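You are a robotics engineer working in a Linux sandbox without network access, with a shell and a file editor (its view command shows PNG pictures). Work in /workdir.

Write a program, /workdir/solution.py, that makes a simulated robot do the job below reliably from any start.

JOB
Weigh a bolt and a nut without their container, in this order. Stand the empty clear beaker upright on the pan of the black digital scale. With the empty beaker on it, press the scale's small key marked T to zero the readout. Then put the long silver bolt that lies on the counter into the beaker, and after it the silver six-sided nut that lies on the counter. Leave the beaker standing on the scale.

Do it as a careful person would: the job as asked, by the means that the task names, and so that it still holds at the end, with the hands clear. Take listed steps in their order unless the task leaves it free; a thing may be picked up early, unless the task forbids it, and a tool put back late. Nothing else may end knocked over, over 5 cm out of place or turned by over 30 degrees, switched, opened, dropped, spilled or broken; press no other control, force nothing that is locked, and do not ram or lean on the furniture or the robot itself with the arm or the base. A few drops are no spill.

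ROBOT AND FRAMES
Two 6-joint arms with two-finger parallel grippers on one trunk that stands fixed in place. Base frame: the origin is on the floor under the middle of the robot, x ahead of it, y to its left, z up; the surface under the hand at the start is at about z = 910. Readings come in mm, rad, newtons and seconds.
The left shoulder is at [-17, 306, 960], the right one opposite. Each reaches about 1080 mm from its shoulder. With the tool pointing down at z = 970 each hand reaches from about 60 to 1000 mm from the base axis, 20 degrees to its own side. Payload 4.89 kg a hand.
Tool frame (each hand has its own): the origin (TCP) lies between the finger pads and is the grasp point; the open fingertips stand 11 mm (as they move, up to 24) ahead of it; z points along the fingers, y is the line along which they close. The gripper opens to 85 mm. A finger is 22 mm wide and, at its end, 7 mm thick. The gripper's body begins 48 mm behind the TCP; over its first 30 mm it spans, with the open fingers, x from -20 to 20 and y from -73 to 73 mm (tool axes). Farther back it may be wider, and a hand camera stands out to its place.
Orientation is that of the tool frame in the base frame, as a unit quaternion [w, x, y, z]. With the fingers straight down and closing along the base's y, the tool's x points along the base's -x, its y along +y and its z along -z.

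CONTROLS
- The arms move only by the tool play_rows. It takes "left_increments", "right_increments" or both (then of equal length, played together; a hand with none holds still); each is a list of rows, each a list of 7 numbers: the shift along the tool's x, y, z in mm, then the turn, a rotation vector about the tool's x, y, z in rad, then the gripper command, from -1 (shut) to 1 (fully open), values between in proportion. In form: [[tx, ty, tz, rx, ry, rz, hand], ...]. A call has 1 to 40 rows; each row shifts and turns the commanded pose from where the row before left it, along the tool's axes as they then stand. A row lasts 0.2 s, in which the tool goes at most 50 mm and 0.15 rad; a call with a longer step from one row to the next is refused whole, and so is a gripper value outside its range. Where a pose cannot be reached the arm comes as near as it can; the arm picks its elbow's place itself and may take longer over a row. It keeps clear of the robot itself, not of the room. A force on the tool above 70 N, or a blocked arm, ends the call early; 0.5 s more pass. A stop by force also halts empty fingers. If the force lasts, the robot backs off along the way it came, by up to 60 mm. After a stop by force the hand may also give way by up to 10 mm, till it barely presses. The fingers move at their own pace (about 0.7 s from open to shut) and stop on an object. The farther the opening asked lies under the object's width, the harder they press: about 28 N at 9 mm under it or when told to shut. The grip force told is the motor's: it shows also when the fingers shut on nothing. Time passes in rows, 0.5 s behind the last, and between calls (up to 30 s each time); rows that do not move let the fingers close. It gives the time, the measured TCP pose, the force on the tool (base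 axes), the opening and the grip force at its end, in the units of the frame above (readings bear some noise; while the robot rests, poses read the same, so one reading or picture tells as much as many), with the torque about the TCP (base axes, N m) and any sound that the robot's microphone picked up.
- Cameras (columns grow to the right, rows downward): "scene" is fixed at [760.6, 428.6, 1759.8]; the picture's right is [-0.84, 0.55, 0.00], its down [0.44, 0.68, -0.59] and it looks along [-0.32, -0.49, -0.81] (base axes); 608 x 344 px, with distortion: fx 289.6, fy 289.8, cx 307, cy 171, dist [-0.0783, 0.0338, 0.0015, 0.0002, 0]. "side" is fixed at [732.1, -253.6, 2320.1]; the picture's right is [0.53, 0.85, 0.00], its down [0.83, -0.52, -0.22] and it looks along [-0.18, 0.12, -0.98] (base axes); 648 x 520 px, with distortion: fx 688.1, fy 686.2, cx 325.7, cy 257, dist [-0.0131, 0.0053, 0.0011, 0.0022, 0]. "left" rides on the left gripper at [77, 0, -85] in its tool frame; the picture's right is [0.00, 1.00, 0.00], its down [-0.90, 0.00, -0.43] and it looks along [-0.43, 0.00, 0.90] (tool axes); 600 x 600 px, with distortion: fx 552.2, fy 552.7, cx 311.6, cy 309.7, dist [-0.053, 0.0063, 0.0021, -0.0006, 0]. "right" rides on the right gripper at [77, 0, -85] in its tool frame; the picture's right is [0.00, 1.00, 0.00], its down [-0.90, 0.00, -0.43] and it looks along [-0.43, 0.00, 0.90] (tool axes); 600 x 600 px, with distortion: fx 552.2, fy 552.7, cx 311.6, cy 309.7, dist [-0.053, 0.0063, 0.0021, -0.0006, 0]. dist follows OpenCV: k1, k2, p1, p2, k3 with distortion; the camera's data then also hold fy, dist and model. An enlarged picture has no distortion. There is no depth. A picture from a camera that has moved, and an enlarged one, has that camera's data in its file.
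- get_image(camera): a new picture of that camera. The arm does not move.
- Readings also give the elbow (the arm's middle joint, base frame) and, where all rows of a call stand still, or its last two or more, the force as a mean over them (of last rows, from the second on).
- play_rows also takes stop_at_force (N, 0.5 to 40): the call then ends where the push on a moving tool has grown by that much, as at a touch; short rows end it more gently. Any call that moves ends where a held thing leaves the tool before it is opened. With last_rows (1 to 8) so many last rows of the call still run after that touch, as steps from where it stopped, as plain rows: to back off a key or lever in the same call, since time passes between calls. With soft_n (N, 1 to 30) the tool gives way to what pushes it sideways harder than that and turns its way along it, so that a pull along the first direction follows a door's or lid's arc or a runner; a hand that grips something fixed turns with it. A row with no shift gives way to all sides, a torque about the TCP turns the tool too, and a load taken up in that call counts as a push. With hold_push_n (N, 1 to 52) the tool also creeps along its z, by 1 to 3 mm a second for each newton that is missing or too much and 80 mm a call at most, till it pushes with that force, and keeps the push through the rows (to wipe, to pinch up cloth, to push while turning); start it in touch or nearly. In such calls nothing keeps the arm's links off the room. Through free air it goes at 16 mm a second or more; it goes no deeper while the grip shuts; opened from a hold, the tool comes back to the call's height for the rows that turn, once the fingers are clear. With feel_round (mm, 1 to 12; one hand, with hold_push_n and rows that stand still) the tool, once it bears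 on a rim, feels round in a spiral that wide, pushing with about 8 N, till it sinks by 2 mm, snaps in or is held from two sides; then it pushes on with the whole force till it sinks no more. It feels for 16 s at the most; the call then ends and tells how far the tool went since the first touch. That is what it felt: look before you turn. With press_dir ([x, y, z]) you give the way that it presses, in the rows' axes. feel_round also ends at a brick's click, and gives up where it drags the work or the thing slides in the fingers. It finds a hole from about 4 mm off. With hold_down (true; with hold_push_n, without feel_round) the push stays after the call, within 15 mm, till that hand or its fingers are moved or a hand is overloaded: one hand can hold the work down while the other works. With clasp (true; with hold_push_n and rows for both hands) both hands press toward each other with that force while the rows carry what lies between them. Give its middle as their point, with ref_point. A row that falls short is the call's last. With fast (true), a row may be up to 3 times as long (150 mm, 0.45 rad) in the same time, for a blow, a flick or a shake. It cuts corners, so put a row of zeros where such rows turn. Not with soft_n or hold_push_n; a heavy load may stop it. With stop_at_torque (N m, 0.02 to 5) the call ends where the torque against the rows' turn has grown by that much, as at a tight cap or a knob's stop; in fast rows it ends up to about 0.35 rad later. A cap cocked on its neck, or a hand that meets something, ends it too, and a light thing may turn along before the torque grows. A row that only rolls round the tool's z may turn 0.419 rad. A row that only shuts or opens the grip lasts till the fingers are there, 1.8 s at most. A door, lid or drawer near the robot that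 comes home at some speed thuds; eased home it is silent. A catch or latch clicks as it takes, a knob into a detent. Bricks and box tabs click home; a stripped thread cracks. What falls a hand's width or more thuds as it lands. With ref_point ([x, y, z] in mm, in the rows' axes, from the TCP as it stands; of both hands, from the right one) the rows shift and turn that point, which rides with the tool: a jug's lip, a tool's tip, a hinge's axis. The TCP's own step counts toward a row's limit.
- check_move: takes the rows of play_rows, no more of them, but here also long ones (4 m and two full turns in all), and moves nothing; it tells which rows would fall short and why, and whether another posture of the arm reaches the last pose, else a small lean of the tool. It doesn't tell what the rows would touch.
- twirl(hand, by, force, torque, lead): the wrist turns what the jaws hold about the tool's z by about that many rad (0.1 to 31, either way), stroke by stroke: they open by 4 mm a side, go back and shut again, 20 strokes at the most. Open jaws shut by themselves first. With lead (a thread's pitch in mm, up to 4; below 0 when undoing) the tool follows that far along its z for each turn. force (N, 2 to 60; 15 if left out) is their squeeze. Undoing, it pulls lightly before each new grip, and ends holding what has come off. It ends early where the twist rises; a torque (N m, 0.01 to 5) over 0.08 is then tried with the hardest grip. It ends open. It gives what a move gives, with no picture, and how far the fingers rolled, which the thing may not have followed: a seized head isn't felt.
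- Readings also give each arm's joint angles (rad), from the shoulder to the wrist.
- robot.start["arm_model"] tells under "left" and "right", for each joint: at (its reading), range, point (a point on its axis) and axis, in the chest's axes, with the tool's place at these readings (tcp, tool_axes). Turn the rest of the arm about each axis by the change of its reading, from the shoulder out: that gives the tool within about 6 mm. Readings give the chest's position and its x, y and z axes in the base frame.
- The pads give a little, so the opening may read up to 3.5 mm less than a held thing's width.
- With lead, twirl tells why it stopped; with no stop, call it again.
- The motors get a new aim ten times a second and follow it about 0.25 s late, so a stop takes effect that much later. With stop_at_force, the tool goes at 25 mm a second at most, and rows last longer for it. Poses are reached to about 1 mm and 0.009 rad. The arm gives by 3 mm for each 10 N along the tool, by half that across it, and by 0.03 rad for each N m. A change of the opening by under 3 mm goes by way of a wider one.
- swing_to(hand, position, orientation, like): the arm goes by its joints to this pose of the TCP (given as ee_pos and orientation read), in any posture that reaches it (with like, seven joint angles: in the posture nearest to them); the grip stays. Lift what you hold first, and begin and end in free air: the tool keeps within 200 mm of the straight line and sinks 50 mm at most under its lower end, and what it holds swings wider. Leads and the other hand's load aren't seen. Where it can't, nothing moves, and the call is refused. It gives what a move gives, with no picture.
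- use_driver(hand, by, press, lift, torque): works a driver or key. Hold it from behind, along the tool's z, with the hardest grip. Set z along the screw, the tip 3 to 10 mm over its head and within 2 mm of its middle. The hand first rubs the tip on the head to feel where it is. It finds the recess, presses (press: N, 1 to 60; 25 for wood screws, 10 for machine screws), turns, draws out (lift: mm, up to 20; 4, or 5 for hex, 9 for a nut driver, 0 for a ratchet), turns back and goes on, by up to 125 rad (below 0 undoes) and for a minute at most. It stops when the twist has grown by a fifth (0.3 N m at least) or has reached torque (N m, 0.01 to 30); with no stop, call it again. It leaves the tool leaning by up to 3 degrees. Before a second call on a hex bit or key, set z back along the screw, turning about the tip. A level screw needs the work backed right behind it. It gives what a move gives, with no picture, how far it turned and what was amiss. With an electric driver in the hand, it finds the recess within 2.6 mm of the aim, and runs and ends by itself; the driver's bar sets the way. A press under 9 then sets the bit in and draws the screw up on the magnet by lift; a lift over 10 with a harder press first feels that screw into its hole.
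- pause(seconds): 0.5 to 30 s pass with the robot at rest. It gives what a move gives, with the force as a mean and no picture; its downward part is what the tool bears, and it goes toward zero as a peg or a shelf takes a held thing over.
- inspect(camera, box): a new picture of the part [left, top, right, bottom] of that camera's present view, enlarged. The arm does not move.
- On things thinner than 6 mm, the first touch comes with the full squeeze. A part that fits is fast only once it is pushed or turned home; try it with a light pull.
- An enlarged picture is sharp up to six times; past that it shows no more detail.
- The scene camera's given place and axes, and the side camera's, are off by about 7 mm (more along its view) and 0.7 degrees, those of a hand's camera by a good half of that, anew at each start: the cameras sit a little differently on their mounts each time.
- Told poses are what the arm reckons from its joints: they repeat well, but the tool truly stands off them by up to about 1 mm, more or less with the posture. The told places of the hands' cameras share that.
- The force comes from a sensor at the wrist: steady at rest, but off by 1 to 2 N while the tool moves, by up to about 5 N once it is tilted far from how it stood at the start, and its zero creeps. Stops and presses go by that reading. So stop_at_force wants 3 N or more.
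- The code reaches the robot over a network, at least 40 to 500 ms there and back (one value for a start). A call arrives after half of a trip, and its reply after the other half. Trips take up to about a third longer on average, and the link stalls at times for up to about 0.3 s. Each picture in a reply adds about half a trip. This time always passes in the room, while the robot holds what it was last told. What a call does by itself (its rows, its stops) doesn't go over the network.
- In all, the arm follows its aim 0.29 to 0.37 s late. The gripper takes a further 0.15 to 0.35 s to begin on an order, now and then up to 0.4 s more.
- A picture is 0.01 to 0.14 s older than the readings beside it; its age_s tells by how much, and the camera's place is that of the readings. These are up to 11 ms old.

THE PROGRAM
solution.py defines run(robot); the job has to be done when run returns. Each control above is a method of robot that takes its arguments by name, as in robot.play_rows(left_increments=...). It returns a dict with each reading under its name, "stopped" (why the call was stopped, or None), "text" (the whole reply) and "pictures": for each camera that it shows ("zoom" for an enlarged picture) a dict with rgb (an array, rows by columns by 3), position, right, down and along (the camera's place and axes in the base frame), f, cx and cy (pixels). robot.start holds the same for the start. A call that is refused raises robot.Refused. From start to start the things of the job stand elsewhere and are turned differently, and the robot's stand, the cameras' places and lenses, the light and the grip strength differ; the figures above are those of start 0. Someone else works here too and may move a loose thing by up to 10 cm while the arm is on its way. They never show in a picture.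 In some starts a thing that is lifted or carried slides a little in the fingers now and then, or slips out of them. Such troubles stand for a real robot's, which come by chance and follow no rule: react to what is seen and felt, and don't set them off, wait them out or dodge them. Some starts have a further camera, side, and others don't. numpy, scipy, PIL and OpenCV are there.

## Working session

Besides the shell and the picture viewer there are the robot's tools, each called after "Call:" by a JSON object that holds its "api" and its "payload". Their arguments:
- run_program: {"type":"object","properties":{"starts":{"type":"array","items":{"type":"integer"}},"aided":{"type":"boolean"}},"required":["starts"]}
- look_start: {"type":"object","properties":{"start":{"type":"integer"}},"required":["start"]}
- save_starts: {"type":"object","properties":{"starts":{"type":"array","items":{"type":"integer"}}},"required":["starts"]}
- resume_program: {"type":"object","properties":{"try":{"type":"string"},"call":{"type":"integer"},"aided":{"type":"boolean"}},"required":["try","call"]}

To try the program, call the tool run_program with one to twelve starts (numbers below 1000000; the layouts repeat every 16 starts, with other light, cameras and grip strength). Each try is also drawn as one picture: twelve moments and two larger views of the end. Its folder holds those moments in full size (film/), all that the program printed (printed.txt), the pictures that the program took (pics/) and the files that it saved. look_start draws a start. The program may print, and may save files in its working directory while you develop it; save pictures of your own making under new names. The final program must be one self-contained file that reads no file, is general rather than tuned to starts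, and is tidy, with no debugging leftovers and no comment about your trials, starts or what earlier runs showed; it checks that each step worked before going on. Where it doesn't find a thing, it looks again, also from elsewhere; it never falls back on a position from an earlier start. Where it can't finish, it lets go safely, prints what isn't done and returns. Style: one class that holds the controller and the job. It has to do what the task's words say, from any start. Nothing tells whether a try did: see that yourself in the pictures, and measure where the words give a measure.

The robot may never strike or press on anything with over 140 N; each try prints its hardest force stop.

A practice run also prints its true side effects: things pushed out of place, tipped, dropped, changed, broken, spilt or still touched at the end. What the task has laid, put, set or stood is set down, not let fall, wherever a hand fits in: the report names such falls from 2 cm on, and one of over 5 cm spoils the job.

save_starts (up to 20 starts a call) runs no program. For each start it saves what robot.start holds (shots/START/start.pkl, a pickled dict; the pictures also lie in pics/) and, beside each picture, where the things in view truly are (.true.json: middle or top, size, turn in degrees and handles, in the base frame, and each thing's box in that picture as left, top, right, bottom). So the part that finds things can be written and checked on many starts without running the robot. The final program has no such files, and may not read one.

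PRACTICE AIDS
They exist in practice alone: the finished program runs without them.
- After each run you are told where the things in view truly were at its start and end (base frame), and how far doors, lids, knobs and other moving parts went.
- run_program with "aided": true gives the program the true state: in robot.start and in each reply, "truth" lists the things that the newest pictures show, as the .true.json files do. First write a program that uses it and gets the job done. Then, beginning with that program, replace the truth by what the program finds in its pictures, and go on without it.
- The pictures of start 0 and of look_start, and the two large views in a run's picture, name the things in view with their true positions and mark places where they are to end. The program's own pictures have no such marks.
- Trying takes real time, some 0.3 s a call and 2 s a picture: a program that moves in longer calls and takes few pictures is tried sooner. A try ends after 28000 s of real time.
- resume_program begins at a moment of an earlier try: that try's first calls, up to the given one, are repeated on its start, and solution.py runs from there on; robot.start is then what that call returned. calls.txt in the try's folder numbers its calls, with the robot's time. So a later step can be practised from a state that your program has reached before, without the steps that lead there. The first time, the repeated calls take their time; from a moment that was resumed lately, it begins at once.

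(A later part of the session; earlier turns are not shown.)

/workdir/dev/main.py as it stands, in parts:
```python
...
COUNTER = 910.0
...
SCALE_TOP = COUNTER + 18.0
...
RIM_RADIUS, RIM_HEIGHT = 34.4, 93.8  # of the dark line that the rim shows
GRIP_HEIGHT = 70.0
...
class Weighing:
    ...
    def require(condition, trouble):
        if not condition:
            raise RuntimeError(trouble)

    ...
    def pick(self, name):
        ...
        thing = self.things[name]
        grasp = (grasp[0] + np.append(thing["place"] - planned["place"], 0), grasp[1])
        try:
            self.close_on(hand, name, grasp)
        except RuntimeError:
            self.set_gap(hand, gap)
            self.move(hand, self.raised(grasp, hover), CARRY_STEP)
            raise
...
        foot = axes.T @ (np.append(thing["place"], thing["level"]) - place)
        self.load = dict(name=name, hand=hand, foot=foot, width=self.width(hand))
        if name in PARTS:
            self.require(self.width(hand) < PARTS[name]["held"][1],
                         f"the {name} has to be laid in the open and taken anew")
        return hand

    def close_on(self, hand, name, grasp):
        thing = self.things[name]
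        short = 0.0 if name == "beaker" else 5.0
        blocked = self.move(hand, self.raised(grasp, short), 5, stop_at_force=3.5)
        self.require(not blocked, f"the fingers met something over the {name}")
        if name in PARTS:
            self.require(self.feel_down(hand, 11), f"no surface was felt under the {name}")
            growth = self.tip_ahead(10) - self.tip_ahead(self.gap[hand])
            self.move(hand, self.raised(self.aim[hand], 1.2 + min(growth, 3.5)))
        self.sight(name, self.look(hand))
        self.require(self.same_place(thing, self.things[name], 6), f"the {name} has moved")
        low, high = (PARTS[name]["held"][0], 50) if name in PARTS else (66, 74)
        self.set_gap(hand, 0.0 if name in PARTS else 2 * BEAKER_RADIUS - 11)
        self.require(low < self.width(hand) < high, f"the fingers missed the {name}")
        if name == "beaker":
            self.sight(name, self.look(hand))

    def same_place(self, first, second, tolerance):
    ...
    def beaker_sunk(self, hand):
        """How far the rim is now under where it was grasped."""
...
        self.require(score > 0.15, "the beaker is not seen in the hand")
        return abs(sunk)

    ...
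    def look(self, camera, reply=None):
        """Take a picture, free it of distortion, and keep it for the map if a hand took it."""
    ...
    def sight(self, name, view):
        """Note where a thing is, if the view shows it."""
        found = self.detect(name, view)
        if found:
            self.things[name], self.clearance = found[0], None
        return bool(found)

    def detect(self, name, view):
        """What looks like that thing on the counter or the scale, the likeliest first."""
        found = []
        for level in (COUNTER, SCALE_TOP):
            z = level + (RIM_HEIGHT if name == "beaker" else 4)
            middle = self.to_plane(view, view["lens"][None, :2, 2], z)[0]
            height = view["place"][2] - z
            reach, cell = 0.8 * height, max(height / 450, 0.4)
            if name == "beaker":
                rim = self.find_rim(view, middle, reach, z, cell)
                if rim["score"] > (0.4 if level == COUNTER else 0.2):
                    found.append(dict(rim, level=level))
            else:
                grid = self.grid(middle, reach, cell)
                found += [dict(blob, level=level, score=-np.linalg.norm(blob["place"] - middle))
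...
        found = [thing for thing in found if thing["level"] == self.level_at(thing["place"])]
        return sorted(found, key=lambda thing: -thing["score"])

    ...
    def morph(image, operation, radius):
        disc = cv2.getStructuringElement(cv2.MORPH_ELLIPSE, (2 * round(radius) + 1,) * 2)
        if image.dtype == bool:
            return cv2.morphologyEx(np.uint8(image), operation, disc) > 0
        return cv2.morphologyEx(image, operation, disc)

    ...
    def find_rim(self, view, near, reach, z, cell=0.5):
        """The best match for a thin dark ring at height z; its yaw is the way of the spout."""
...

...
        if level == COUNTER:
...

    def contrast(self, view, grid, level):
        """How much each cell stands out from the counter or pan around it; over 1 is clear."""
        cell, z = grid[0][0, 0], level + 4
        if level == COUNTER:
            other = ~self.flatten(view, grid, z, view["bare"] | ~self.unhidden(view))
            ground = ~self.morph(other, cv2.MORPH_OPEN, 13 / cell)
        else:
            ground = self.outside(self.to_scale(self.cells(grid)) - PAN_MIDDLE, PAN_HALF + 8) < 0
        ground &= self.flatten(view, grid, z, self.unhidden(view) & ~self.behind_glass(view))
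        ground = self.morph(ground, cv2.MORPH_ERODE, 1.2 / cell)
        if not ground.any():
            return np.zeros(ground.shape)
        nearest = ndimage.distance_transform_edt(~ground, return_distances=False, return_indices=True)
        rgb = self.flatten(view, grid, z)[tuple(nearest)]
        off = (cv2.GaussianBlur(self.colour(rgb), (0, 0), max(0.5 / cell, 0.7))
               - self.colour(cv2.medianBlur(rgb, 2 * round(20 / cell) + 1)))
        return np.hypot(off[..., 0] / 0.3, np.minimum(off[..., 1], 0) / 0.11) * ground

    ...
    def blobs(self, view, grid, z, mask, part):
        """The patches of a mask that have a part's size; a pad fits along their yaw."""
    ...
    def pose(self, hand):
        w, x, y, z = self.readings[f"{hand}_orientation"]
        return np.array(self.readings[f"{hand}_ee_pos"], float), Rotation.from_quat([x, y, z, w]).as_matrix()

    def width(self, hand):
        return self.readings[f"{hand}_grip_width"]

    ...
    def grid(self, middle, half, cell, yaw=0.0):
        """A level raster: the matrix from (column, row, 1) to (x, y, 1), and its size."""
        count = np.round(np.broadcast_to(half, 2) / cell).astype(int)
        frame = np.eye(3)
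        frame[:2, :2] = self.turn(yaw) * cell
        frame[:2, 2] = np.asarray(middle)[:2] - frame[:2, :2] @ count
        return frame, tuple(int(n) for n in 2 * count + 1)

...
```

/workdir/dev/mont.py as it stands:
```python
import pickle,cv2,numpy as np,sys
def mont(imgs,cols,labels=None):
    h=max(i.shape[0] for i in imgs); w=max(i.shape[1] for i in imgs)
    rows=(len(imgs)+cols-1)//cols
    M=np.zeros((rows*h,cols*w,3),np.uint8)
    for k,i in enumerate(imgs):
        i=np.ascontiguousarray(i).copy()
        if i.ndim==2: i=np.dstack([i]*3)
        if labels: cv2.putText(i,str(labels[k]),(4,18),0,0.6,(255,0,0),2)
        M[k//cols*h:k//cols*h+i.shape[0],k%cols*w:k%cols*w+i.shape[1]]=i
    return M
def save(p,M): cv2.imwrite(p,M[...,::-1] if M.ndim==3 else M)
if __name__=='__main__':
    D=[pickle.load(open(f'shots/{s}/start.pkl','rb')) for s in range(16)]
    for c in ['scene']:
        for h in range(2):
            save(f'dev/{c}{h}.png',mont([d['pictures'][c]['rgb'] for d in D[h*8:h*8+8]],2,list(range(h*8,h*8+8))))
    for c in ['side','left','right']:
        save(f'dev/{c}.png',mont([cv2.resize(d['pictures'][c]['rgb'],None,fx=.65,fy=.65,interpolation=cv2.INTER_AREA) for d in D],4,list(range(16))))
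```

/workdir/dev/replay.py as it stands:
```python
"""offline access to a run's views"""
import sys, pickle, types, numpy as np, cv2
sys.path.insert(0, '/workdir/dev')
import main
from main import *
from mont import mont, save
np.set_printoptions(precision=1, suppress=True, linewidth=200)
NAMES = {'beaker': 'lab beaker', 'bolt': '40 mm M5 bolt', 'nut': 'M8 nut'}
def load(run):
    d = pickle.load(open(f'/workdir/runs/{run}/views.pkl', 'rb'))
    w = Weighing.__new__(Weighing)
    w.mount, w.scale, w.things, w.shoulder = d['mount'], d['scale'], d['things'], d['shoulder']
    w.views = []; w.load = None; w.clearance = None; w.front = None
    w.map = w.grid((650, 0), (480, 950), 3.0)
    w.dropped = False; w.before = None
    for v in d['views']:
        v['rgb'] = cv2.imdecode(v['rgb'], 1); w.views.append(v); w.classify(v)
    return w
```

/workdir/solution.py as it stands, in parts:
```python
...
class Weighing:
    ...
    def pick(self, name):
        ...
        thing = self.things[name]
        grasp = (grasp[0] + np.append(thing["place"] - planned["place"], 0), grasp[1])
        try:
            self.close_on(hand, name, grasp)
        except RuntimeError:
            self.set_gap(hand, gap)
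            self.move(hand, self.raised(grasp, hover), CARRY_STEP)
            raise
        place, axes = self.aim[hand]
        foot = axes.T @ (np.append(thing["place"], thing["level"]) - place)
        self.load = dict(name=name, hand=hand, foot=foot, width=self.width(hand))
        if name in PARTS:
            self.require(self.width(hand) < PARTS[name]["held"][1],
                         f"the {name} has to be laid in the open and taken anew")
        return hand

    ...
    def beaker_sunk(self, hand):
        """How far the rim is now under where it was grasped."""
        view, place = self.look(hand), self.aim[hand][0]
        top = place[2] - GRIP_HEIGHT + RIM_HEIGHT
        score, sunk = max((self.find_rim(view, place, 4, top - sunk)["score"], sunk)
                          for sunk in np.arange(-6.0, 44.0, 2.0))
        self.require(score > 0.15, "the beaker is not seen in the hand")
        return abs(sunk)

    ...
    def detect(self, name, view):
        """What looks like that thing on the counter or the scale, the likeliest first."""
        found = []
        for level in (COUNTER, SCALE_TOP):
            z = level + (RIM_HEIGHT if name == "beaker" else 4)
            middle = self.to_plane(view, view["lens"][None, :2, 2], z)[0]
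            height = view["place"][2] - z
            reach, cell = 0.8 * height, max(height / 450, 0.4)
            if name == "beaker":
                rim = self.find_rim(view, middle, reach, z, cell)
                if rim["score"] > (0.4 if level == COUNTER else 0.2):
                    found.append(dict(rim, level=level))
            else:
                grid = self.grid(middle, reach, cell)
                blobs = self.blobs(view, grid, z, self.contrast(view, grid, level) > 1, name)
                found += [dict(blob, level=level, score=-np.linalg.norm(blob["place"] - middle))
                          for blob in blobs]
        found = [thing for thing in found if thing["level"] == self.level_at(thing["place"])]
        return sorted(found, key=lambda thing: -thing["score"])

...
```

View /workdir/dev/m.png

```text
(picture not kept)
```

```bash
cd /workdir; python3 - <<'EOF'
import re
p='dev/main.py'; s=open(p).read()
def rep(a,b,n=1):
    global s
    assert s.count(a)==n,(s.count(a),a)
    s=s.replace(a,b)
rep('''        place, axes = self.aim[hand]
        foot = axes.T @ (np.append(thing["place"], thing["level"]) - place)
''','''        (place, axes), thing = self.pose(hand), self.things[name]
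        foot = axes.T @ (np.append(thing["place"], thing["level"]) - place)
''')
rep('''        self.require(low < self.width(hand) < high, f"the fingers missed the {name}")
''','''        self.require(low < self.width(hand) < high, f"the fingers missed the {name}")
        if name == "beaker":
            self.sight(name, self.look(hand))
''')
rep('''        view, place = self.look(hand), self.aim[hand][0]
        top = place[2] - GRIP_HEIGHT + RIM_HEIGHT
        score, sunk = max((self.find_rim(view, place, 4, top - sunk)["score"], sunk)
                          for sunk in np.arange(-6.0, 44.0, 2.0))
''','''        view, (place, axes) = self.look(hand), self.pose(hand)
        rim = place + axes @ self.load["foot"] + (0, 0, RIM_HEIGHT)
        score, sunk = max((self.find_rim(view, rim, 0.5, rim[2] - sunk)["score"], sunk)
                          for sunk in np.arange(-14.0, 44.0))
''')
rep('''                blobs = self.blobs(view, grid, z, self.contrast(view, grid, level) > 1, name)
                found += [dict(blob, level=level, score=-np.linalg.norm(blob["place"] - middle))
                          for blob in blobs]
''','''                found += [dict(blob, level=level, score=-np.linalg.norm(blob["place"] - middle))
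                          for blob in self.blobs(view, grid, z, self.specks(view, grid, level), name)]
''')
rep('''    def contrast(self, view, grid, level):
''','''    def specks(self, view, grid, level):
        """The cells where a part may lie; on the pan, only those that are new since a slip."""
        if level == COUNTER:
            return self.contrast(view, grid, level) > 1
        printed = self.contrast(self.before, grid, level) > 0.8
        printed = self.morph(printed, cv2.MORPH_DILATE, 3 / grid[0][0, 0])
        return (self.contrast(view, grid, level) > 1) & ~printed & self.dropped

    def contrast(self, view, grid, level):
''')
open(p,'w').write(s)
EOF
python3 - <<'EOF'
import sys; sys.path.insert(0,'/workdir/dev')
from replay import *
w=load('007_start4')
v=w.views[15]
ref=w.find_rim(v,v['pose'][0],6,v['pose'][0][2]-71.2+RIM_HEIGHT,0.4); print(ref)
off=ref['place']-v['pose'][0][:2]
for i in (15,16,20,21):
    v=w.views[i]; p=v['pose'][0]
    print(i,np.array([w.find_rim(v,p[:2]+off,0.5,p[2]-71.2+RIM_HEIGHT-s)['score']*10 for s in np.arange(-10,20,1)]))
EOF
cat dev/main.py dev/debug.py > solution.py
```

```text
{'place': array([ 598.5, -176.4]), 'score': 0.5724694728851318, 'length': 0.0, 'yaw': np.float64(0.0)}
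15 [-0.3 -0.7 -1.3 -1.9 -1.9 -1.1  0.4  2.7  4.6  5.4  5.7  5.8  5.5  4.   1.8 -0.3 -1.6 -2.3 -2.3 -1.6 -1.  -0.7 -0.5 -0.3 -0.1  0.  -0.  -0.  -0.1 -0.1]
16 [-0.2 -0.5 -1.  -1.7 -2.1 -1.6 -0.1  2.   4.2  5.5  5.7  5.9  5.8  4.7  2.7  0.4 -1.4 -2.3 -2.5 -1.8 -1.2 -0.8 -0.5 -0.3 -0.1 -0.1 -0.1 -0.1 -0.1 -0.1]
20 [-0.4 -0.8 -1.5 -1.9 -1.4 -0.2  1.8  4.   5.2  5.5  5.7  5.6  4.6  2.5  0.  -1.6 -2.5 -2.5 -1.7 -1.1 -0.6 -0.4 -0.3 -0.2 -0.1 -0.1 -0.1 -0.1 -0.1 -0. ]
21 [-0.3 -0.6 -1.2 -1.7 -1.6 -0.8  0.6  2.7  4.6  5.3  5.5  5.5  5.   3.3  0.9 -1.  -2.1 -2.6 -1.9 -1.2 -0.7 -0.4 -0.3 -0.2 -0.2 -0.2 -0.2 -0.2 -0.1 -0. ]
```

```bash
cd /workdir; cat > dev/ed.py <<'EOF'
class Ed:
    def __init__(s,p='/workdir/dev/main.py'): s.p=p; s.s=open(p).read()
    def __call__(s,a,b,n=1):
        assert s.s.count(a)==n,(s.s.count(a),a)
        s.s=s.s.replace(a,b)
    def between(s,a,b,new):
        assert s.s.count(a)==1,(s.s.count(a),a)
        i=s.s.index(a); j=s.s.index(b,i+len(a)); s.s=s.s[:i]+new+s.s[j:]
    def save(s):
        compile(s.s,s.p,'exec'); open(s.p,'w').write(s.s)
        open('/workdir/solution.py','w').write(s.s+open('/workdir/dev/debug.py').read())
EOF
python3 - <<'EOF'
import sys; sys.path.insert(0,'/workdir/dev')
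from ed import Ed
rep=Ed()
rep('''        for level in (COUNTER, SCALE_TOP):
            z = level''','''        for level in (COUNTER, SCALE_TOP) if name == "beaker" or self.dropped else (COUNTER,):
            z = level''')
rep(" & ~printed & self.dropped"," & ~printed")
rep("on the pan, only those that are new since a slip","on the pan, only those that were blank before")
rep.save()
EOF
```

```text
(no output)
```

Call:
{"api": "run_program", "payload": {"starts": [0,1,2,3,4,5,6,7,8,9,10,11], "aided": true}}

```text
start 0: the program ran to its end; ended at 278 s after 127 calls; force stops 0; side effects: none; picture: runs/008_start0/film.png
truly, at the start (base frame, mm): lab beaker middle [537.0, -502.0, 957.0], turned 161.0 degrees; kitchen scale pan top [538.0, -54.0, 928.0], turned -90.0 degrees; kitchen scale tare button middle [434.0, -109.0, 929.0], slid to -0.0 (shut 0.0, open 2.0); 40 mm M5 bolt middle [670.0, 263.0, 914.0], turned -24.0 degrees; M8 nut middle [746.0, 126.0, 913.0], turned 134.0 degrees; kitchen scale middle [520.0, -54.0, 919.0], turned -90.0 degrees; black printer door middle [648.0, -542.0, 1132.0], turned to 0.0 degrees (shut 0.0, open 100.0); insulating tape middle [500.0, 276.0, 919.0], turned -90.0 degrees
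truly, at the end (base frame, mm): lab beaker middle [540.0, -54.0, 975.0], turned 161.0 degrees; kitchen scale pan top [538.0, -54.0, 928.0], turned -90.0 degrees; kitchen scale tare button middle [434.0, -109.0, 929.0], slid to -0.0 (shut 0.0, open 2.0); 40 mm M5 bolt middle [548.0, -45.0, 935.0], turned -50.0 degrees; M8 nut middle [539.0, -55.0, 935.0], turned -161.0 degrees; black printer door middle [648.0, -542.0, 1132.0], turned to 0.0 degrees (shut 0.0, open 100.0); small carton right flap middle [540.0, 633.0, 1020.0], turned to -0.0 degrees (shut 0.0, open 150.0); small carton left flap middle [540.0, 738.0, 1020.0], turned to -0.0 degrees (shut 0.0, open 150.0); small carton middle [540.0, 685.0, 964.0], turned -90.0 degrees; black printer head middle [770.0, -526.0, 1240.0], slid to -0.0 (shut -70.0, open 100.0); insulating tape middle [500.0, 276.0, 919.0], turned -90.0 degrees
truly, parts that move: kitchen scale tare button slides from 0 (shut) to 2 (open) mm: -0 at the start, -0 to 1.5 on the way, -0 at the end; black printer door turns from 0 (shut) to 100 (open) degrees: 0 at the start, 0 to 0 on the way, 0 at the end; small carton right flap turns from 0 (shut) to 150 (open) degrees: -0 at the start, -0 to -0 on the way, -0 at the end; small carton left flap turns from 0 (shut) to 150 (open) degrees: -0 at the start, -0 to -0 on the way, -0 at the end; black printer head slides from -70 (shut) to 100 (open) mm: -0 at the start, -0 to -0 on the way, -0 at the end
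Done: find the scale
Done: stand the beaker on the scale
Done: zero the readout
Done: put the bolt into the beaker
Done: put the nut into the beaker
cpu 24

start 1: the program ran to its end; ended at 598 s after 304 calls; force stops 0; side effects: none; picture: runs/008_start1/film.png
truly, at the start (base frame, mm): lab beaker middle [663.0, -293.0, 957.0], turned 35.0 degrees; kitchen scale pan top [538.0, 67.0, 928.0], turned -90.0 degrees; kitchen scale tare button middle [434.0, 12.0, 929.0], slid to -0.0 (shut 0.0, open 2.0); 40 mm M5 bolt middle [612.0, 220.0, 914.0], turned -3.0 degrees; M8 nut middle [804.0, 194.0, 913.0], turned 66.0 degrees; black printer door middle [648.0, -542.0, 1132.0], turned to 0.0 degrees (shut 0.0, open 100.0); kitchen scale middle [520.0, 67.0, 919.0], turned -90.0 degrees; black printer head middle [770.0, -526.0, 1240.0], slid to -0.0 (shut -70.0, open 100.0)
truly, at the end (base frame, mm): lab beaker middle [538.0, 66.0, 975.0], turned 33.0 degrees; kitchen scale pan top [538.0, 67.0, 928.0], turned -90.0 degrees; kitchen scale tare button middle [434.0, 12.0, 929.0], slid to -0.0 (shut 0.0, open 2.0); 40 mm M5 bolt middle [536.0, 68.0, 935.0], turned -108.0 degrees; M8 nut middle [804.0, 194.0, 913.0], turned 66.0 degrees; small carton right flap middle [540.0, 633.0, 1020.0], turned to -0.0 degrees (shut 0.0, open 150.0); black printer door middle [656.0, -554.0, 1132.0], turned to 0.0 degrees (shut 0.0, open 100.0); small carton left flap middle [540.0, 738.0, 1020.0], turned to -0.0 degrees (shut 0.0, open 150.0); small carton middle [540.0, 685.0, 964.0], turned -90.0 degrees; insulating tape middle [500.0, 397.0, 919.0], turned -90.0 degrees; black printer head middle [777.0, -532.0, 1240.0], slid to 0.0 (shut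 -70.0, open 100.0)
truly, parts that move: kitchen scale tare button slides from 0 (shut) to 2 (open) mm: -0 at the start, -0 to 1.5 on the way, -0 at the end; black printer door turns from 0 (shut) to 100 (open) degrees: 0 at the start, 0 to 0 on the way, 0 at the end; black printer head slides from -70 (shut) to 100 (open) mm: -0 at the start, -0 to -0 on the way, 0 at the end; small carton right flap turns from 0 (shut) to 150 (open) degrees: -0 at the start, -0 to -0 on the way, -0 at the end; small carton left flap turns from 0 (shut) to 150 (open) degrees: -0 at the start, -0 to -0 on the way, -0 at the end; large carton right flap turns from 0 (shut) to 150 (open) degrees: -0 at the start, -0 to -0 on the way, -0 at the end
Done: find the scale
Done: stand the beaker on the scale
Done: zero the readout
Trying to put the bolt into the beaker: the bolt slipped out of the fingers
Trying to put the bolt into the beaker: the fingers missed the bolt
Trying to put the bolt into the beaker: the bolt slipped out of the fingers
Trying to put the bolt into the beaker: the bolt does not show
Trying to put the bolt into the beaker: the right hand did not get to its pose
Trying to put the bolt into the beaker: the right hand did not get to its pose
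Trying to put the bolt into the beaker: there is no clear way for the arm
Trying to put the bolt into the beaker: the bolt is not found
Not done: put the bolt into the beaker; put the nut into the beaker
cpu 56

start 2: the program ran to its end; ended at 278 s after 148 calls; force stops 0; side effects: none; picture: runs/008_start2/film.png
truly, at the start (base frame, mm): lab beaker middle [588.0, -285.0, 957.0], turned 179.0 degrees; kitchen scale pan top [703.0, 50.0, 928.0], turned -90.0 degrees; kitchen scale tare button middle [599.0, -5.0, 929.0], slid to -0.0 (shut 0.0, open 2.0); 40 mm M5 bolt middle [456.0, 142.0, 914.0], turned 40.0 degrees; M8 nut middle [787.0, 215.0, 913.0], turned -112.0 degrees; black printer door middle [648.0, -492.0, 1132.0], turned to 0.0 degrees (shut 0.0, open 100.0); black printer head middle [770.0, -476.0, 1240.0], slid to -0.0 (shut -70.0, open 100.0)
truly, at the end (base frame, mm): lab beaker middle [704.0, 49.0, 975.0], turned 179.0 degrees; kitchen scale pan top [703.0, 50.0, 928.0], turned -90.0 degrees; kitchen scale tare button middle [599.0, -5.0, 929.0], slid to -0.0 (shut 0.0, open 2.0); 40 mm M5 bolt middle [702.0, 48.0, 935.0], turned 88.0 degrees; M8 nut middle [712.0, 49.0, 938.0], turned -89.0 degrees; black printer door middle [648.0, -492.0, 1132.0], turned to 0.0 degrees (shut 0.0, open 100.0); small carton right flap middle [540.0, 683.0, 1020.0], turned to -0.0 degrees (shut 0.0, open 150.0); small carton left flap middle [540.0, 788.0, 1020.0], turned to -0.0 degrees (shut 0.0, open 150.0); black printer head middle [770.0, -476.0, 1240.0], slid to -0.0 (shut -70.0, open 100.0); small carton middle [540.0, 735.0, 964.0], turned -90.0 degrees
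truly, parts that move: kitchen scale tare button slides from 0 (shut) to 2 (open) mm: -0 at the start, -0 to 1.5 on the way, -0 at the end; black printer door turns from 0 (shut) to 100 (open) degrees: 0 at the start, 0 to 0 on the way, 0 at the end; black printer head slides from -70 (shut) to 100 (open) mm: -0 at the start, -0 to -0 on the way, -0 at the end; small carton right flap turns from 0 (shut) to 150 (open) degrees: -0 at the start, -0 to -0 on the way, -0 at the end; small carton left flap turns from 0 (shut) to 150 (open) degrees: -0 at the start, -0 to -0 on the way, -0 at the end
Done: find the scale
Done: stand the beaker on the scale
Done: zero the readout
Trying to put the bolt into the beaker: the bolt slipped out of the fingers
Done: put the bolt into the beaker
Done: put the nut into the beaker
cpu 19

start 3: the program ran to its end; ended at 169 s after 93 calls; force stops 1, the hardest at 83 N; side effects: none; picture: runs/008_start3/film.png
truly, at the start (base frame, mm): lab beaker middle [500.0, -443.0, 957.0], turned 69.0 degrees; kitchen scale pan top [538.0, -133.0, 928.0], turned -90.0 degrees; kitchen scale tare button middle [434.0, -188.0, 929.0], slid to -0.0 (shut 0.0, open 2.0); 40 mm M5 bolt middle [459.0, 288.0, 914.0], turned 40.0 degrees; M8 nut middle [701.0, 166.0, 913.0], turned -113.0 degrees; insulating tape middle [500.0, 197.0, 919.0], turned -90.0 degrees; kitchen scale middle [520.0, -133.0, 919.0], turned -90.0 degrees
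truly, at the end (base frame, mm): lab beaker middle [537.0, -136.0, 975.0], turned 69.0 degrees; kitchen scale pan top [538.0, -133.0, 928.0], turned -90.0 degrees; kitchen scale tare button middle [434.0, -188.0, 929.0], slid to -0.0 (shut 0.0, open 2.0); 40 mm M5 bolt middle [459.0, 288.0, 914.0], turned 40.0 degrees; M8 nut middle [701.0, 166.0, 913.0], turned -113.0 degrees; small carton right flap middle [540.0, 633.0, 1020.0], turned to -0.0 degrees (shut 0.0, open 150.0); black printer door middle [667.0, -567.0, 1132.0], turned to 0.0 degrees (shut 0.0, open 100.0); small carton left flap middle [540.0, 738.0, 1020.0], turned to -0.0 degrees (shut 0.0, open 150.0); small carton middle [540.0, 685.0, 964.0], turned -90.0 degrees; black printer head middle [787.0, -540.0, 1240.0], slid to 0.0 (shut -70.0, open 100.0)
truly, parts that move: kitchen scale tare button slides from 0 (shut) to 2 (open) mm: -0 at the start, -0 to 1.5 on the way, -0 at the end; small carton right flap turns from 0 (shut) to 150 (open) degrees: -0 at the start, -0 to -0 on the way, -0 at the end; small carton left flap turns from 0 (shut) to 150 (open) degrees: -0 at the start, -0 to -0 on the way, -0 at the end; black printer door turns from 0 (shut) to 100 (open) degrees: 0 at the start, 0 to 0 on the way, 0 at the end; black printer head slides from -70 (shut) to 100 (open) mm: -0 at the start, -0 to -0 on the way, 0 at the end
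Done: find the scale
Done: stand the beaker on the scale
Done: zero the readout
Trying to put the bolt into the beaker: the right hand did not get to its pose
Trying to put the bolt into the beaker: the right hand did not get to its pose
Trying to put the bolt into the beaker: the right hand did not get to its pose
Trying to put the bolt into the beaker: the right hand did not get to its pose
Trying to put the bolt into the beaker: the right hand did not get to its pose
Trying to put the bolt into the beaker: the right hand did not get to its pose
Trying to put the bolt into the beaker: the right hand did not get to its pose
Trying to put the bolt into the beaker: the right hand did not get to its pose
Trying to take the hands clear: the right hand did not get to its pose
Not done: put the bolt into the beaker; put the nut into the beaker
cpu 13

start 4: the program ran to its end; ended at 164 s after 68 calls; force stops 0; side effects: none; picture: runs/008_start4/film.png
truly, at the start (base frame, mm): lab beaker middle [601.0, -174.0, 957.0], turned 175.0 degrees; kitchen scale pan top [538.0, 141.0, 928.0], turned -90.0 degrees; kitchen scale tare button middle [434.0, 86.0, 929.0], slid to -0.0 (shut 0.0, open 2.0); 40 mm M5 bolt middle [414.0, 493.0, 914.0], turned -105.0 degrees; M8 nut middle [658.0, 157.0, 913.0], turned -168.0 degrees; kitchen scale middle [520.0, 141.0, 919.0], turned -90.0 degrees
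truly, at the end (base frame, mm): lab beaker middle [540.0, 139.0, 975.0], turned 175.0 degrees; kitchen scale pan top [538.0, 141.0, 928.0], turned -90.0 degrees; kitchen scale tare button middle [434.0, 86.0, 929.0], slid to -0.0 (shut 0.0, open 2.0); 40 mm M5 bolt middle [414.0, 493.0, 914.0], turned -105.0 degrees; M8 nut middle [658.0, 157.0, 913.0], turned -168.0 degrees; small carton right flap middle [540.0, 583.0, 1020.0], turned to -0.0 degrees (shut 0.0, open 150.0); black printer door middle [648.0, -592.0, 1132.0], turned to 0.0 degrees (shut 0.0, open 100.0); small carton left flap middle [540.0, 688.0, 1020.0], turned to -0.0 degrees (shut 0.0, open 150.0); small carton middle [540.0, 635.0, 964.0], turned -90.0 degrees; insulating tape middle [500.0, 471.0, 919.0], turned -90.0 degrees; large carton right flap middle [613.0, 842.0, 1075.0], turned to -0.0 degrees (shut 0.0, open 150.0)
truly, parts that move: kitchen scale tare button slides from 0 (shut) to 2 (open) mm: -0 at the start, -0 to 1.5 on the way, -0 at the end; small carton right flap turns from 0 (shut) to 150 (open) degrees: -0 at the start, -0 to -0 on the way, -0 at the end; small carton left flap turns from 0 (shut) to 150 (open) degrees: -0 at the start, -0 to -0 on the way, -0 at the end; large carton right flap turns from 0 (shut) to 150 (open) degrees: -0 at the start, -0 to -0 on the way, -0 at the end; black printer door turns from 0 (shut) to 100 (open) degrees: 0 at the start, 0 to 0 on the way, 0 at the end
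Done: find the scale
Done: stand the beaker on the scale
Done: zero the readout
Trying to put the bolt into the beaker: there is no clear way for the arm
Trying to put the bolt into the beaker: there is no clear way for the arm
Trying to put the bolt into the beaker: there is no clear way for the arm
Trying to put the bolt into the beaker: there is no clear way for the arm
Trying to put the bolt into the beaker: there is no clear way for the arm
Trying to put the bolt into the beaker: there is no clear way for the arm
Trying to put the bolt into the beaker: there is no clear way for the arm
Trying to put the bolt into the beaker: there is no clear way for the arm
Not done: put the bolt into the beaker; put the nut into the beaker
cpu 13

start 5: the program ran to its end; ended at 734 s after 369 calls; force stops 2, the hardest at 79 N; side effects: black printer was pushed out of place; picture: runs/008_start5/film.png
truly, at the start (base frame, mm): lab beaker middle [445.0, -146.0, 957.0], turned -102.0 degrees; kitchen scale pan top [538.0, 3.0, 928.0], turned -90.0 degrees; kitchen scale tare button middle [434.0, -52.0, 929.0], slid to -0.0 (shut 0.0, open 2.0); 40 mm M5 bolt middle [582.0, 282.0, 914.0], turned -141.0 degrees; M8 nut middle [621.0, 405.0, 913.0], turned 102.0 degrees; insulating tape middle [500.0, 333.0, 919.0], turned -90.0 degrees; kitchen scale middle [520.0, 3.0, 919.0], turned -90.0 degrees
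truly, at the end (base frame, mm): lab beaker middle [538.0, 4.0, 975.0], turned -102.0 degrees; kitchen scale pan top [538.0, 3.0, 928.0], turned -90.0 degrees; kitchen scale tare button middle [434.0, -52.0, 929.0], slid to -0.0 (shut 0.0, open 2.0); 40 mm M5 bolt middle [535.0, 0.0, 935.0], turned 87.0 degrees; M8 nut middle [621.0, 405.0, 913.0], turned 102.0 degrees; small carton right flap middle [540.0, 583.0, 1020.0], turned to -0.0 degrees (shut 0.0, open 150.0); small carton left flap middle [540.0, 688.0, 1020.0], turned to -0.0 degrees (shut 0.0, open 150.0); small carton middle [540.0, 635.0, 964.0], turned -90.0 degrees; black printer door middle [652.0, -757.0, 1132.0], turned to 0.0 degrees (shut 0.0, open 100.0); spare fan middle [600.0, 595.0, 921.0], turned -82.0 degrees; insulating tape middle [500.0, 333.0, 919.0], turned -90.0 degrees; large carton right flap middle [613.0, 842.0, 1075.0], turned to -0.0 degrees (shut 0.0, open 150.0)
truly, parts that move: kitchen scale tare button slides from 0 (shut) to 2 (open) mm: -0 at the start, -0 to 1.4 on the way, -0 at the end; small carton right flap turns from 0 (shut) to 150 (open) degrees: -0 at the start, -0 to -0 on the way, -0 at the end; small carton left flap turns from 0 (shut) to 150 (open) degrees: -0 at the start, -0 to -0 on the way, -0 at the end; black printer door turns from 0 (shut) to 100 (open) degrees: 0 at the start, 0 to 0 on the way, 0 at the end; large carton right flap turns from 0 (shut) to 150 (open) degrees: -0 at the start, -0 to -0 on the way, -0 at the end
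Done: find the scale
Done: stand the beaker on the scale
Done: zero the readout
Trying to put the bolt into the beaker: the bolt slipped out of the fingers
Trying to put the bolt into the beaker: the fingers missed the bolt
Trying to put the bolt into the beaker: the left hand did not get to its pose
Trying to put the bolt into the beaker: the bolt does not show
Trying to put the bolt into the beaker: the bolt is not found
Trying to put the bolt into the beaker: the bolt is not found
Trying to put the bolt into the beaker: the right hand did not get to its pose
Trying to put the bolt into the beaker: the right hand did not get to its pose
Not done: put the bolt into the beaker; put the nut into the beaker
cpu 93

start 6: the program ran to its end; ended at 246 s after 125 calls; force stops 0; side effects: none; picture: runs/008_start6/film.png
truly, at the start (base frame, mm): lab beaker middle [454.0, -357.0, 957.0], turned 2.0 degrees; kitchen scale pan top [466.0, 0.0, 928.0], turned -90.0 degrees; kitchen scale tare button middle [362.0, -55.0, 929.0], slid to -0.0 (shut 0.0, open 2.0); 40 mm M5 bolt middle [365.0, 120.0, 914.0], turned 6.0 degrees; M8 nut middle [420.0, 218.0, 913.0], turned 98.0 degrees; black printer door middle [648.0, -542.0, 1132.0], turned to 0.0 degrees (shut 0.0, open 100.0); kitchen scale middle [448.0, 0.0, 919.0], turned -90.0 degrees; insulating tape middle [428.0, 330.0, 919.0], turned -90.0 degrees
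truly, at the end (base frame, mm): lab beaker middle [464.0, 0.0, 975.0], turned 5.0 degrees; kitchen scale pan top [466.0, 0.0, 928.0], turned -90.0 degrees; kitchen scale tare button middle [362.0, -55.0, 929.0], slid to -0.0 (shut 0.0, open 2.0); 40 mm M5 bolt middle [459.0, -5.0, 935.0], turned 116.0 degrees; M8 nut middle [484.0, 16.0, 938.0], turned 134.0 degrees; black printer door middle [648.0, -542.0, 1132.0], turned to 0.0 degrees (shut 0.0, open 100.0); insulating tape middle [428.0, 330.0, 919.0], turned -90.0 degrees
truly, parts that move: kitchen scale tare button slides from 0 (shut) to 2 (open) mm: -0 at the start, -0 to 1.5 on the way, -0 at the end; black printer door turns from 0 (shut) to 100 (open) degrees: 0 at the start, 0 to 0 on the way, 0 at the end; small carton right flap turns from 0 (shut) to 150 (open) degrees: -0 at the start, -0 to -0 on the way, -0 at the end; small carton left flap turns from 0 (shut) to 150 (open) degrees: -0 at the start, -0 to -0 on the way, -0 at the end
Done: find the scale
Done: stand the beaker on the scale
Done: zero the readout
Done: put the bolt into the beaker
Done: put the nut into the beaker
cpu 19

start 7: the program ran to its end; ended at 240 s after 123 calls; force stops 0; side effects: none; picture: runs/008_start7/film.png
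truly, at the start (base frame, mm): lab beaker middle [570.0, -544.0, 957.0], turned -139.0 degrees; kitchen scale pan top [538.0, -108.0, 928.0], turned -90.0 degrees; kitchen scale tare button middle [434.0, -163.0, 929.0], slid to -0.0 (shut 0.0, open 2.0); 40 mm M5 bolt middle [515.0, 17.0, 914.0], turned -2.0 degrees; M8 nut middle [735.0, 80.0, 913.0], turned 130.0 degrees; kitchen scale middle [520.0, -108.0, 919.0], turned -90.0 degrees; insulating tape middle [500.0, 222.0, 919.0], turned -90.0 degrees; black printer door middle [648.0, -592.0, 1132.0], turned to 0.0 degrees (shut 0.0, open 100.0)
truly, at the end (base frame, mm): lab beaker middle [538.0, -104.0, 975.0], turned -137.0 degrees; kitchen scale pan top [538.0, -108.0, 928.0], turned -90.0 degrees; kitchen scale tare button middle [434.0, -163.0, 929.0], slid to -0.0 (shut 0.0, open 2.0); 40 mm M5 bolt middle [542.0, -93.0, 935.0], turned -32.0 degrees; M8 nut middle [537.0, -106.0, 935.0], turned -149.0 degrees; small carton right flap middle [540.0, 583.0, 1020.0], turned to -0.0 degrees (shut 0.0, open 150.0); black printer door middle [648.0, -592.0, 1132.0], turned to 0.0 degrees (shut 0.0, open 100.0); small carton middle [540.0, 635.0, 964.0], turned -90.0 degrees; black printer head middle [770.0, -576.0, 1240.0], slid to -0.0 (shut -70.0, open 100.0)
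truly, parts that move: kitchen scale tare button slides from 0 (shut) to 2 (open) mm: -0 at the start, -0 to 1.5 on the way, -0 at the end; black printer door turns from 0 (shut) to 100 (open) degrees: 0 at the start, 0 to 0 on the way, 0 at the end; small carton right flap turns from 0 (shut) to 150 (open) degrees: -0 at the start, -0 to -0 on the way, -0 at the end; small carton left flap turns from 0 (shut) to 150 (open) degrees: -0 at the start, -0 to -0 on the way, -0 at the end; black printer head slides from -70 (shut) to 100 (open) mm: -0 at the start, -0 to -0 on the way, -0 at the end
Done: find the scale
Done: stand the beaker on the scale
Done: zero the readout
Done: put the bolt into the beaker
Done: put the nut into the beaker
cpu 19

start 8: the program ran to its end; ended at 492 s after 246 calls; force stops 3, the hardest at 70 N; side effects: none; picture: runs/008_start8/film.png
truly, at the start (base frame, mm): lab beaker middle [486.0, -498.0, 957.0], turned 67.0 degrees; kitchen scale pan top [632.0, -50.0, 928.0], turned -90.0 degrees; kitchen scale tare button middle [528.0, -105.0, 929.0], slid to -0.0 (shut 0.0, open 2.0); 40 mm M5 bolt middle [371.0, 49.0, 914.0], turned 144.0 degrees; M8 nut middle [806.0, 335.0, 913.0], turned 13.0 degrees
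truly, at the end (base frame, mm): lab beaker middle [634.0, -53.0, 975.0], turned 67.0 degrees; kitchen scale pan top [632.0, -50.0, 928.0], turned -90.0 degrees; kitchen scale tare button middle [528.0, -105.0, 929.0], slid to -0.0 (shut 0.0, open 2.0); 40 mm M5 bolt middle [635.0, -52.0, 935.0], turned 84.0 degrees; M8 nut middle [634.0, -54.0, 941.0], turned 75.0 degrees; small carton right flap middle [540.0, 583.0, 1020.0], turned to -0.0 degrees (shut 0.0, open 150.0); black printer door middle [666.0, -649.0, 1132.0], turned to 0.0 degrees (shut 0.0, open 100.0); small carton middle [540.0, 635.0, 964.0], turned -90.0 degrees; black printer head middle [785.0, -622.0, 1240.0], slid to -0.2 (shut -70.0, open 100.0)
truly, parts that move: kitchen scale tare button slides from 0 (shut) to 2 (open) mm: -0 at the start, -0 to 1.5 on the way, -0 at the end; small carton right flap turns from 0 (shut) to 150 (open) degrees: -0 at the start, -0 to -0 on the way, -0 at the end; small carton left flap turns from 0 (shut) to 150 (open) degrees: -0 at the start, -0 to -0 on the way, -0 at the end; black printer door turns from 0 (shut) to 100 (open) degrees: 0 at the start, 0 to 0 on the way, 0 at the end; black printer head slides from -70 (shut) to 100 (open) mm: -0 at the start, -0.2 to -0 on the way, -0.2 at the end
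Done: find the scale
Done: stand the beaker on the scale
Done: zero the readout
Trying to put the bolt into the beaker: the right hand did not get to its pose
Trying to put the bolt into the beaker: the right hand did not get to its pose
Trying to put the bolt into the beaker: the right hand did not get to its pose
Trying to put the bolt into the beaker: the right hand did not get to its pose
Done: put the bolt into the beaker
Trying to put the nut into the beaker: the right hand did not get to its pose
Trying to put the nut into the beaker: the right hand did not get to its pose
Trying to put the nut into the beaker: the right hand did not get to its pose
Trying to put the nut into the beaker: the right hand did not get to its pose
Trying to put the nut into the beaker: the fingers missed the nut
Done: put the nut into the beaker
cpu 64

start 9: the program ran to its end; ended at 77 s after 37 calls; force stops 0; side effects: none; picture: runs/008_start9/film.png
truly, at the start (base frame, mm): lab beaker middle [493.0, -613.0, 957.0], turned 119.0 degrees; kitchen scale pan top [538.0, -169.0, 928.0], turned -90.0 degrees; kitchen scale tare button middle [434.0, -224.0, 929.0], slid to -0.0 (shut 0.0, open 2.0); 40 mm M5 bolt middle [463.0, 55.0, 914.0], turned 143.0 degrees; M8 nut middle [782.0, 89.0, 913.0], turned 45.0 degrees; kitchen scale middle [520.0, -169.0, 919.0], turned -90.0 degrees; insulating tape middle [500.0, 161.0, 919.0], turned -90.0 degrees; black printer door middle [648.0, -542.0, 1132.0], turned to 0.0 degrees (shut 0.0, open 100.0)
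truly, at the end (base frame, mm): lab beaker middle [493.0, -613.0, 957.0], turned 119.0 degrees; kitchen scale pan top [538.0, -169.0, 928.0], turned -90.0 degrees; kitchen scale tare button middle [434.0, -224.0, 929.0], slid to -0.0 (shut 0.0, open 2.0); 40 mm M5 bolt middle [463.0, 55.0, 914.0], turned 143.0 degrees; M8 nut middle [782.0, 89.0, 913.0], turned 45.0 degrees; black printer door middle [648.0, -542.0, 1132.0], turned to 0.0 degrees (shut 0.0, open 100.0); small carton right flap middle [540.0, 633.0, 1020.0], turned to -0.0 degrees (shut 0.0, open 150.0); small carton left flap middle [540.0, 738.0, 1020.0], turned to -0.0 degrees (shut 0.0, open 150.0); small carton middle [540.0, 685.0, 964.0], turned -90.0 degrees; black printer head middle [770.0, -526.0, 1240.0], slid to -0.0 (shut -70.0, open 100.0)
truly, parts that move: kitchen scale tare button slides from 0 (shut) to 2 (open) mm: -0 at the start, -0 to -0 on the way, -0 at the end; black printer door turns from 0 (shut) to 100 (open) degrees: 0 at the start, 0 to 0 on the way, 0 at the end; small carton right flap turns from 0 (shut) to 150 (open) degrees: -0 at the start, -0 to -0 on the way, -0 at the end; small carton left flap turns from 0 (shut) to 150 (open) degrees: -0 at the start, -0 to -0 on the way, -0 at the end; black printer head slides from -70 (shut) to 100 (open) mm: -0 at the start, -0 to -0 on the way, -0 at the end
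Trying to find the scale: the left hand did not get to its pose
Trying to find the scale: the left hand did not get to its pose
Trying to find the scale: the left hand did not get to its pose
Trying to find the scale: the left hand did not get to its pose
Trying to find the scale: the left hand did not get to its pose
Trying to find the scale: the left hand did not get to its pose
Trying to find the scale: the left hand did not get to its pose
Trying to find the scale: the left hand did not get to its pose
Not done: find the scale; stand the beaker on the scale; zero the readout; put the bolt into the beaker; put the nut into the beaker
cpu 9

start 10: the program ran to its end; ended at 283 s after 144 calls; force stops 0; side effects: none; picture: runs/008_start10/film.png
truly, at the start (base frame, mm): lab beaker middle [593.0, -270.0, 957.0], turned 71.0 degrees; kitchen scale pan top [689.0, 0.0, 928.0], turned -90.0 degrees; kitchen scale tare button middle [585.0, -55.0, 929.0], slid to -0.0 (shut 0.0, open 2.0); 40 mm M5 bolt middle [357.0, 229.0, 914.0], turned 83.0 degrees; M8 nut middle [879.0, 79.0, 913.0], turned 74.0 degrees
truly, at the end (base frame, mm): lab beaker middle [688.0, -1.0, 975.0], turned 69.0 degrees; kitchen scale pan top [689.0, 0.0, 928.0], turned -90.0 degrees; kitchen scale tare button middle [585.0, -55.0, 929.0], slid to -0.0 (shut 0.0, open 2.0); 40 mm M5 bolt middle [686.0, -7.0, 935.0], turned 92.0 degrees; M8 nut middle [704.0, 4.0, 938.0], turned 77.0 degrees; black printer door middle [648.0, -542.0, 1132.0], turned to 0.0 degrees (shut 0.0, open 100.0); small carton right flap middle [540.0, 633.0, 1020.0], turned to -0.0 degrees (shut 0.0, open 150.0); small carton middle [540.0, 685.0, 964.0], turned -90.0 degrees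; black printer head middle [770.0, -526.0, 1240.0], slid to -0.0 (shut -70.0, open 100.0)
truly, parts that move: kitchen scale tare button slides from 0 (shut) to 2 (open) mm: -0 at the start, -0 to 1.5 on the way, -0 at the end; small carton right flap turns from 0 (shut) to 150 (open) degrees: -0 at the start, -0 to -0 on the way, -0 at the end; small carton left flap turns from 0 (shut) to 150 (open) degrees: -0 at the start, -0 to -0 on the way, -0 at the end; black printer door turns from 0 (shut) to 100 (open) degrees: 0 at the start, 0 to 0 on the way, 0 at the end; black printer head slides from -70 (shut) to 100 (open) mm: -0 at the start, -0 to -0 on the way, -0 at the end
Done: find the scale
Done: stand the beaker on the scale
Done: zero the readout
Done: put the bolt into the beaker
Done: put the nut into the beaker
cpu 21

start 11: the program ran to its end; ended at 686 s after 324 calls; force stops 0; side effects: beaker tipped; picture: runs/008_start11/film.png
truly, at the start (base frame, mm): lab beaker middle [439.0, -621.0, 957.0], turned -43.0 degrees; kitchen scale pan top [538.0, -220.0, 928.0], turned -90.0 degrees; kitchen scale tare button middle [434.0, -275.0, 929.0], slid to -0.0 (shut 0.0, open 2.0); 40 mm M5 bolt middle [600.0, -24.0, 914.0], turned 112.0 degrees; M8 nut middle [415.0, -111.0, 913.0], turned -67.0 degrees; insulating tape middle [500.0, 110.0, 919.0], turned -90.0 degrees; kitchen scale middle [520.0, -220.0, 919.0], turned -90.0 degrees
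truly, at the end (base frame, mm): lab beaker middle [519.0, -186.0, 961.0], turned -4.0 degrees; kitchen scale pan top [538.0, -220.0, 928.0], turned -90.0 degrees; kitchen scale tare button middle [434.0, -275.0, 929.0], slid to -0.0 (shut 0.0, open 2.0); 40 mm M5 bolt middle [542.0, -74.0, 914.0], turned 89.0 degrees; M8 nut middle [415.0, -111.0, 913.0], turned -67.0 degrees; small carton right flap middle [540.0, 583.0, 1020.0], turned to -0.0 degrees (shut 0.0, open 150.0); black printer door middle [648.0, -592.0, 1132.0], turned to 0.0 degrees (shut 0.0, open 100.0); small carton left flap middle [540.0, 688.0, 1020.0], turned to -0.0 degrees (shut 0.0, open 150.0); small carton middle [540.0, 635.0, 964.0], turned -90.0 degrees; black printer head middle [770.0, -576.0, 1240.0], slid to -0.0 (shut -70.0, open 100.0); spare fan middle [600.0, 595.0, 921.0], turned -82.0 degrees; large carton right flap middle [613.0, 842.0, 1075.0], turned to -0.0 degrees (shut 0.0, open 150.0)
truly, parts that move: kitchen scale tare button slides from 0 (shut) to 2 (open) mm: -0 at the start, -0 to 1.5 on the way, -0 at the end; small carton right flap turns from 0 (shut) to 150 (open) degrees: -0 at the start, -0 to -0 on the way, -0 at the end; small carton left flap turns from 0 (shut) to 150 (open) degrees: -0 at the start, -0 to -0 on the way, -0 at the end; black printer door turns from 0 (shut) to 100 (open) degrees: 0 at the start, 0 to 0 on the way, 0 at the end; black printer head slides from -70 (shut) to 100 (open) mm: -0 at the start, -0 to -0 on the way, -0 at the end; large carton right flap turns from 0 (shut) to 150 (open) degrees: -0 at the start, -0 to -0 on the way, -0 at the end
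Done: find the scale
Done: stand the beaker on the scale
Done: zero the readout
Trying to put the bolt into the beaker: the beaker is no longer seen on the pan
Trying to put the bolt into the beaker: the beaker is not found
Trying to put the bolt into the beaker: the beaker is not found
Trying to put the bolt into the beaker: the beaker is not found
Trying to put the bolt into the beaker: the beaker is not found
Trying to put the bolt into the beaker: the beaker is not found
Trying to put the bolt into the beaker: the beaker is not found
Trying to put the bolt into the beaker: the beaker is not found
Not done: put the bolt into the beaker; put the nut into the beaker
cpu 105
```

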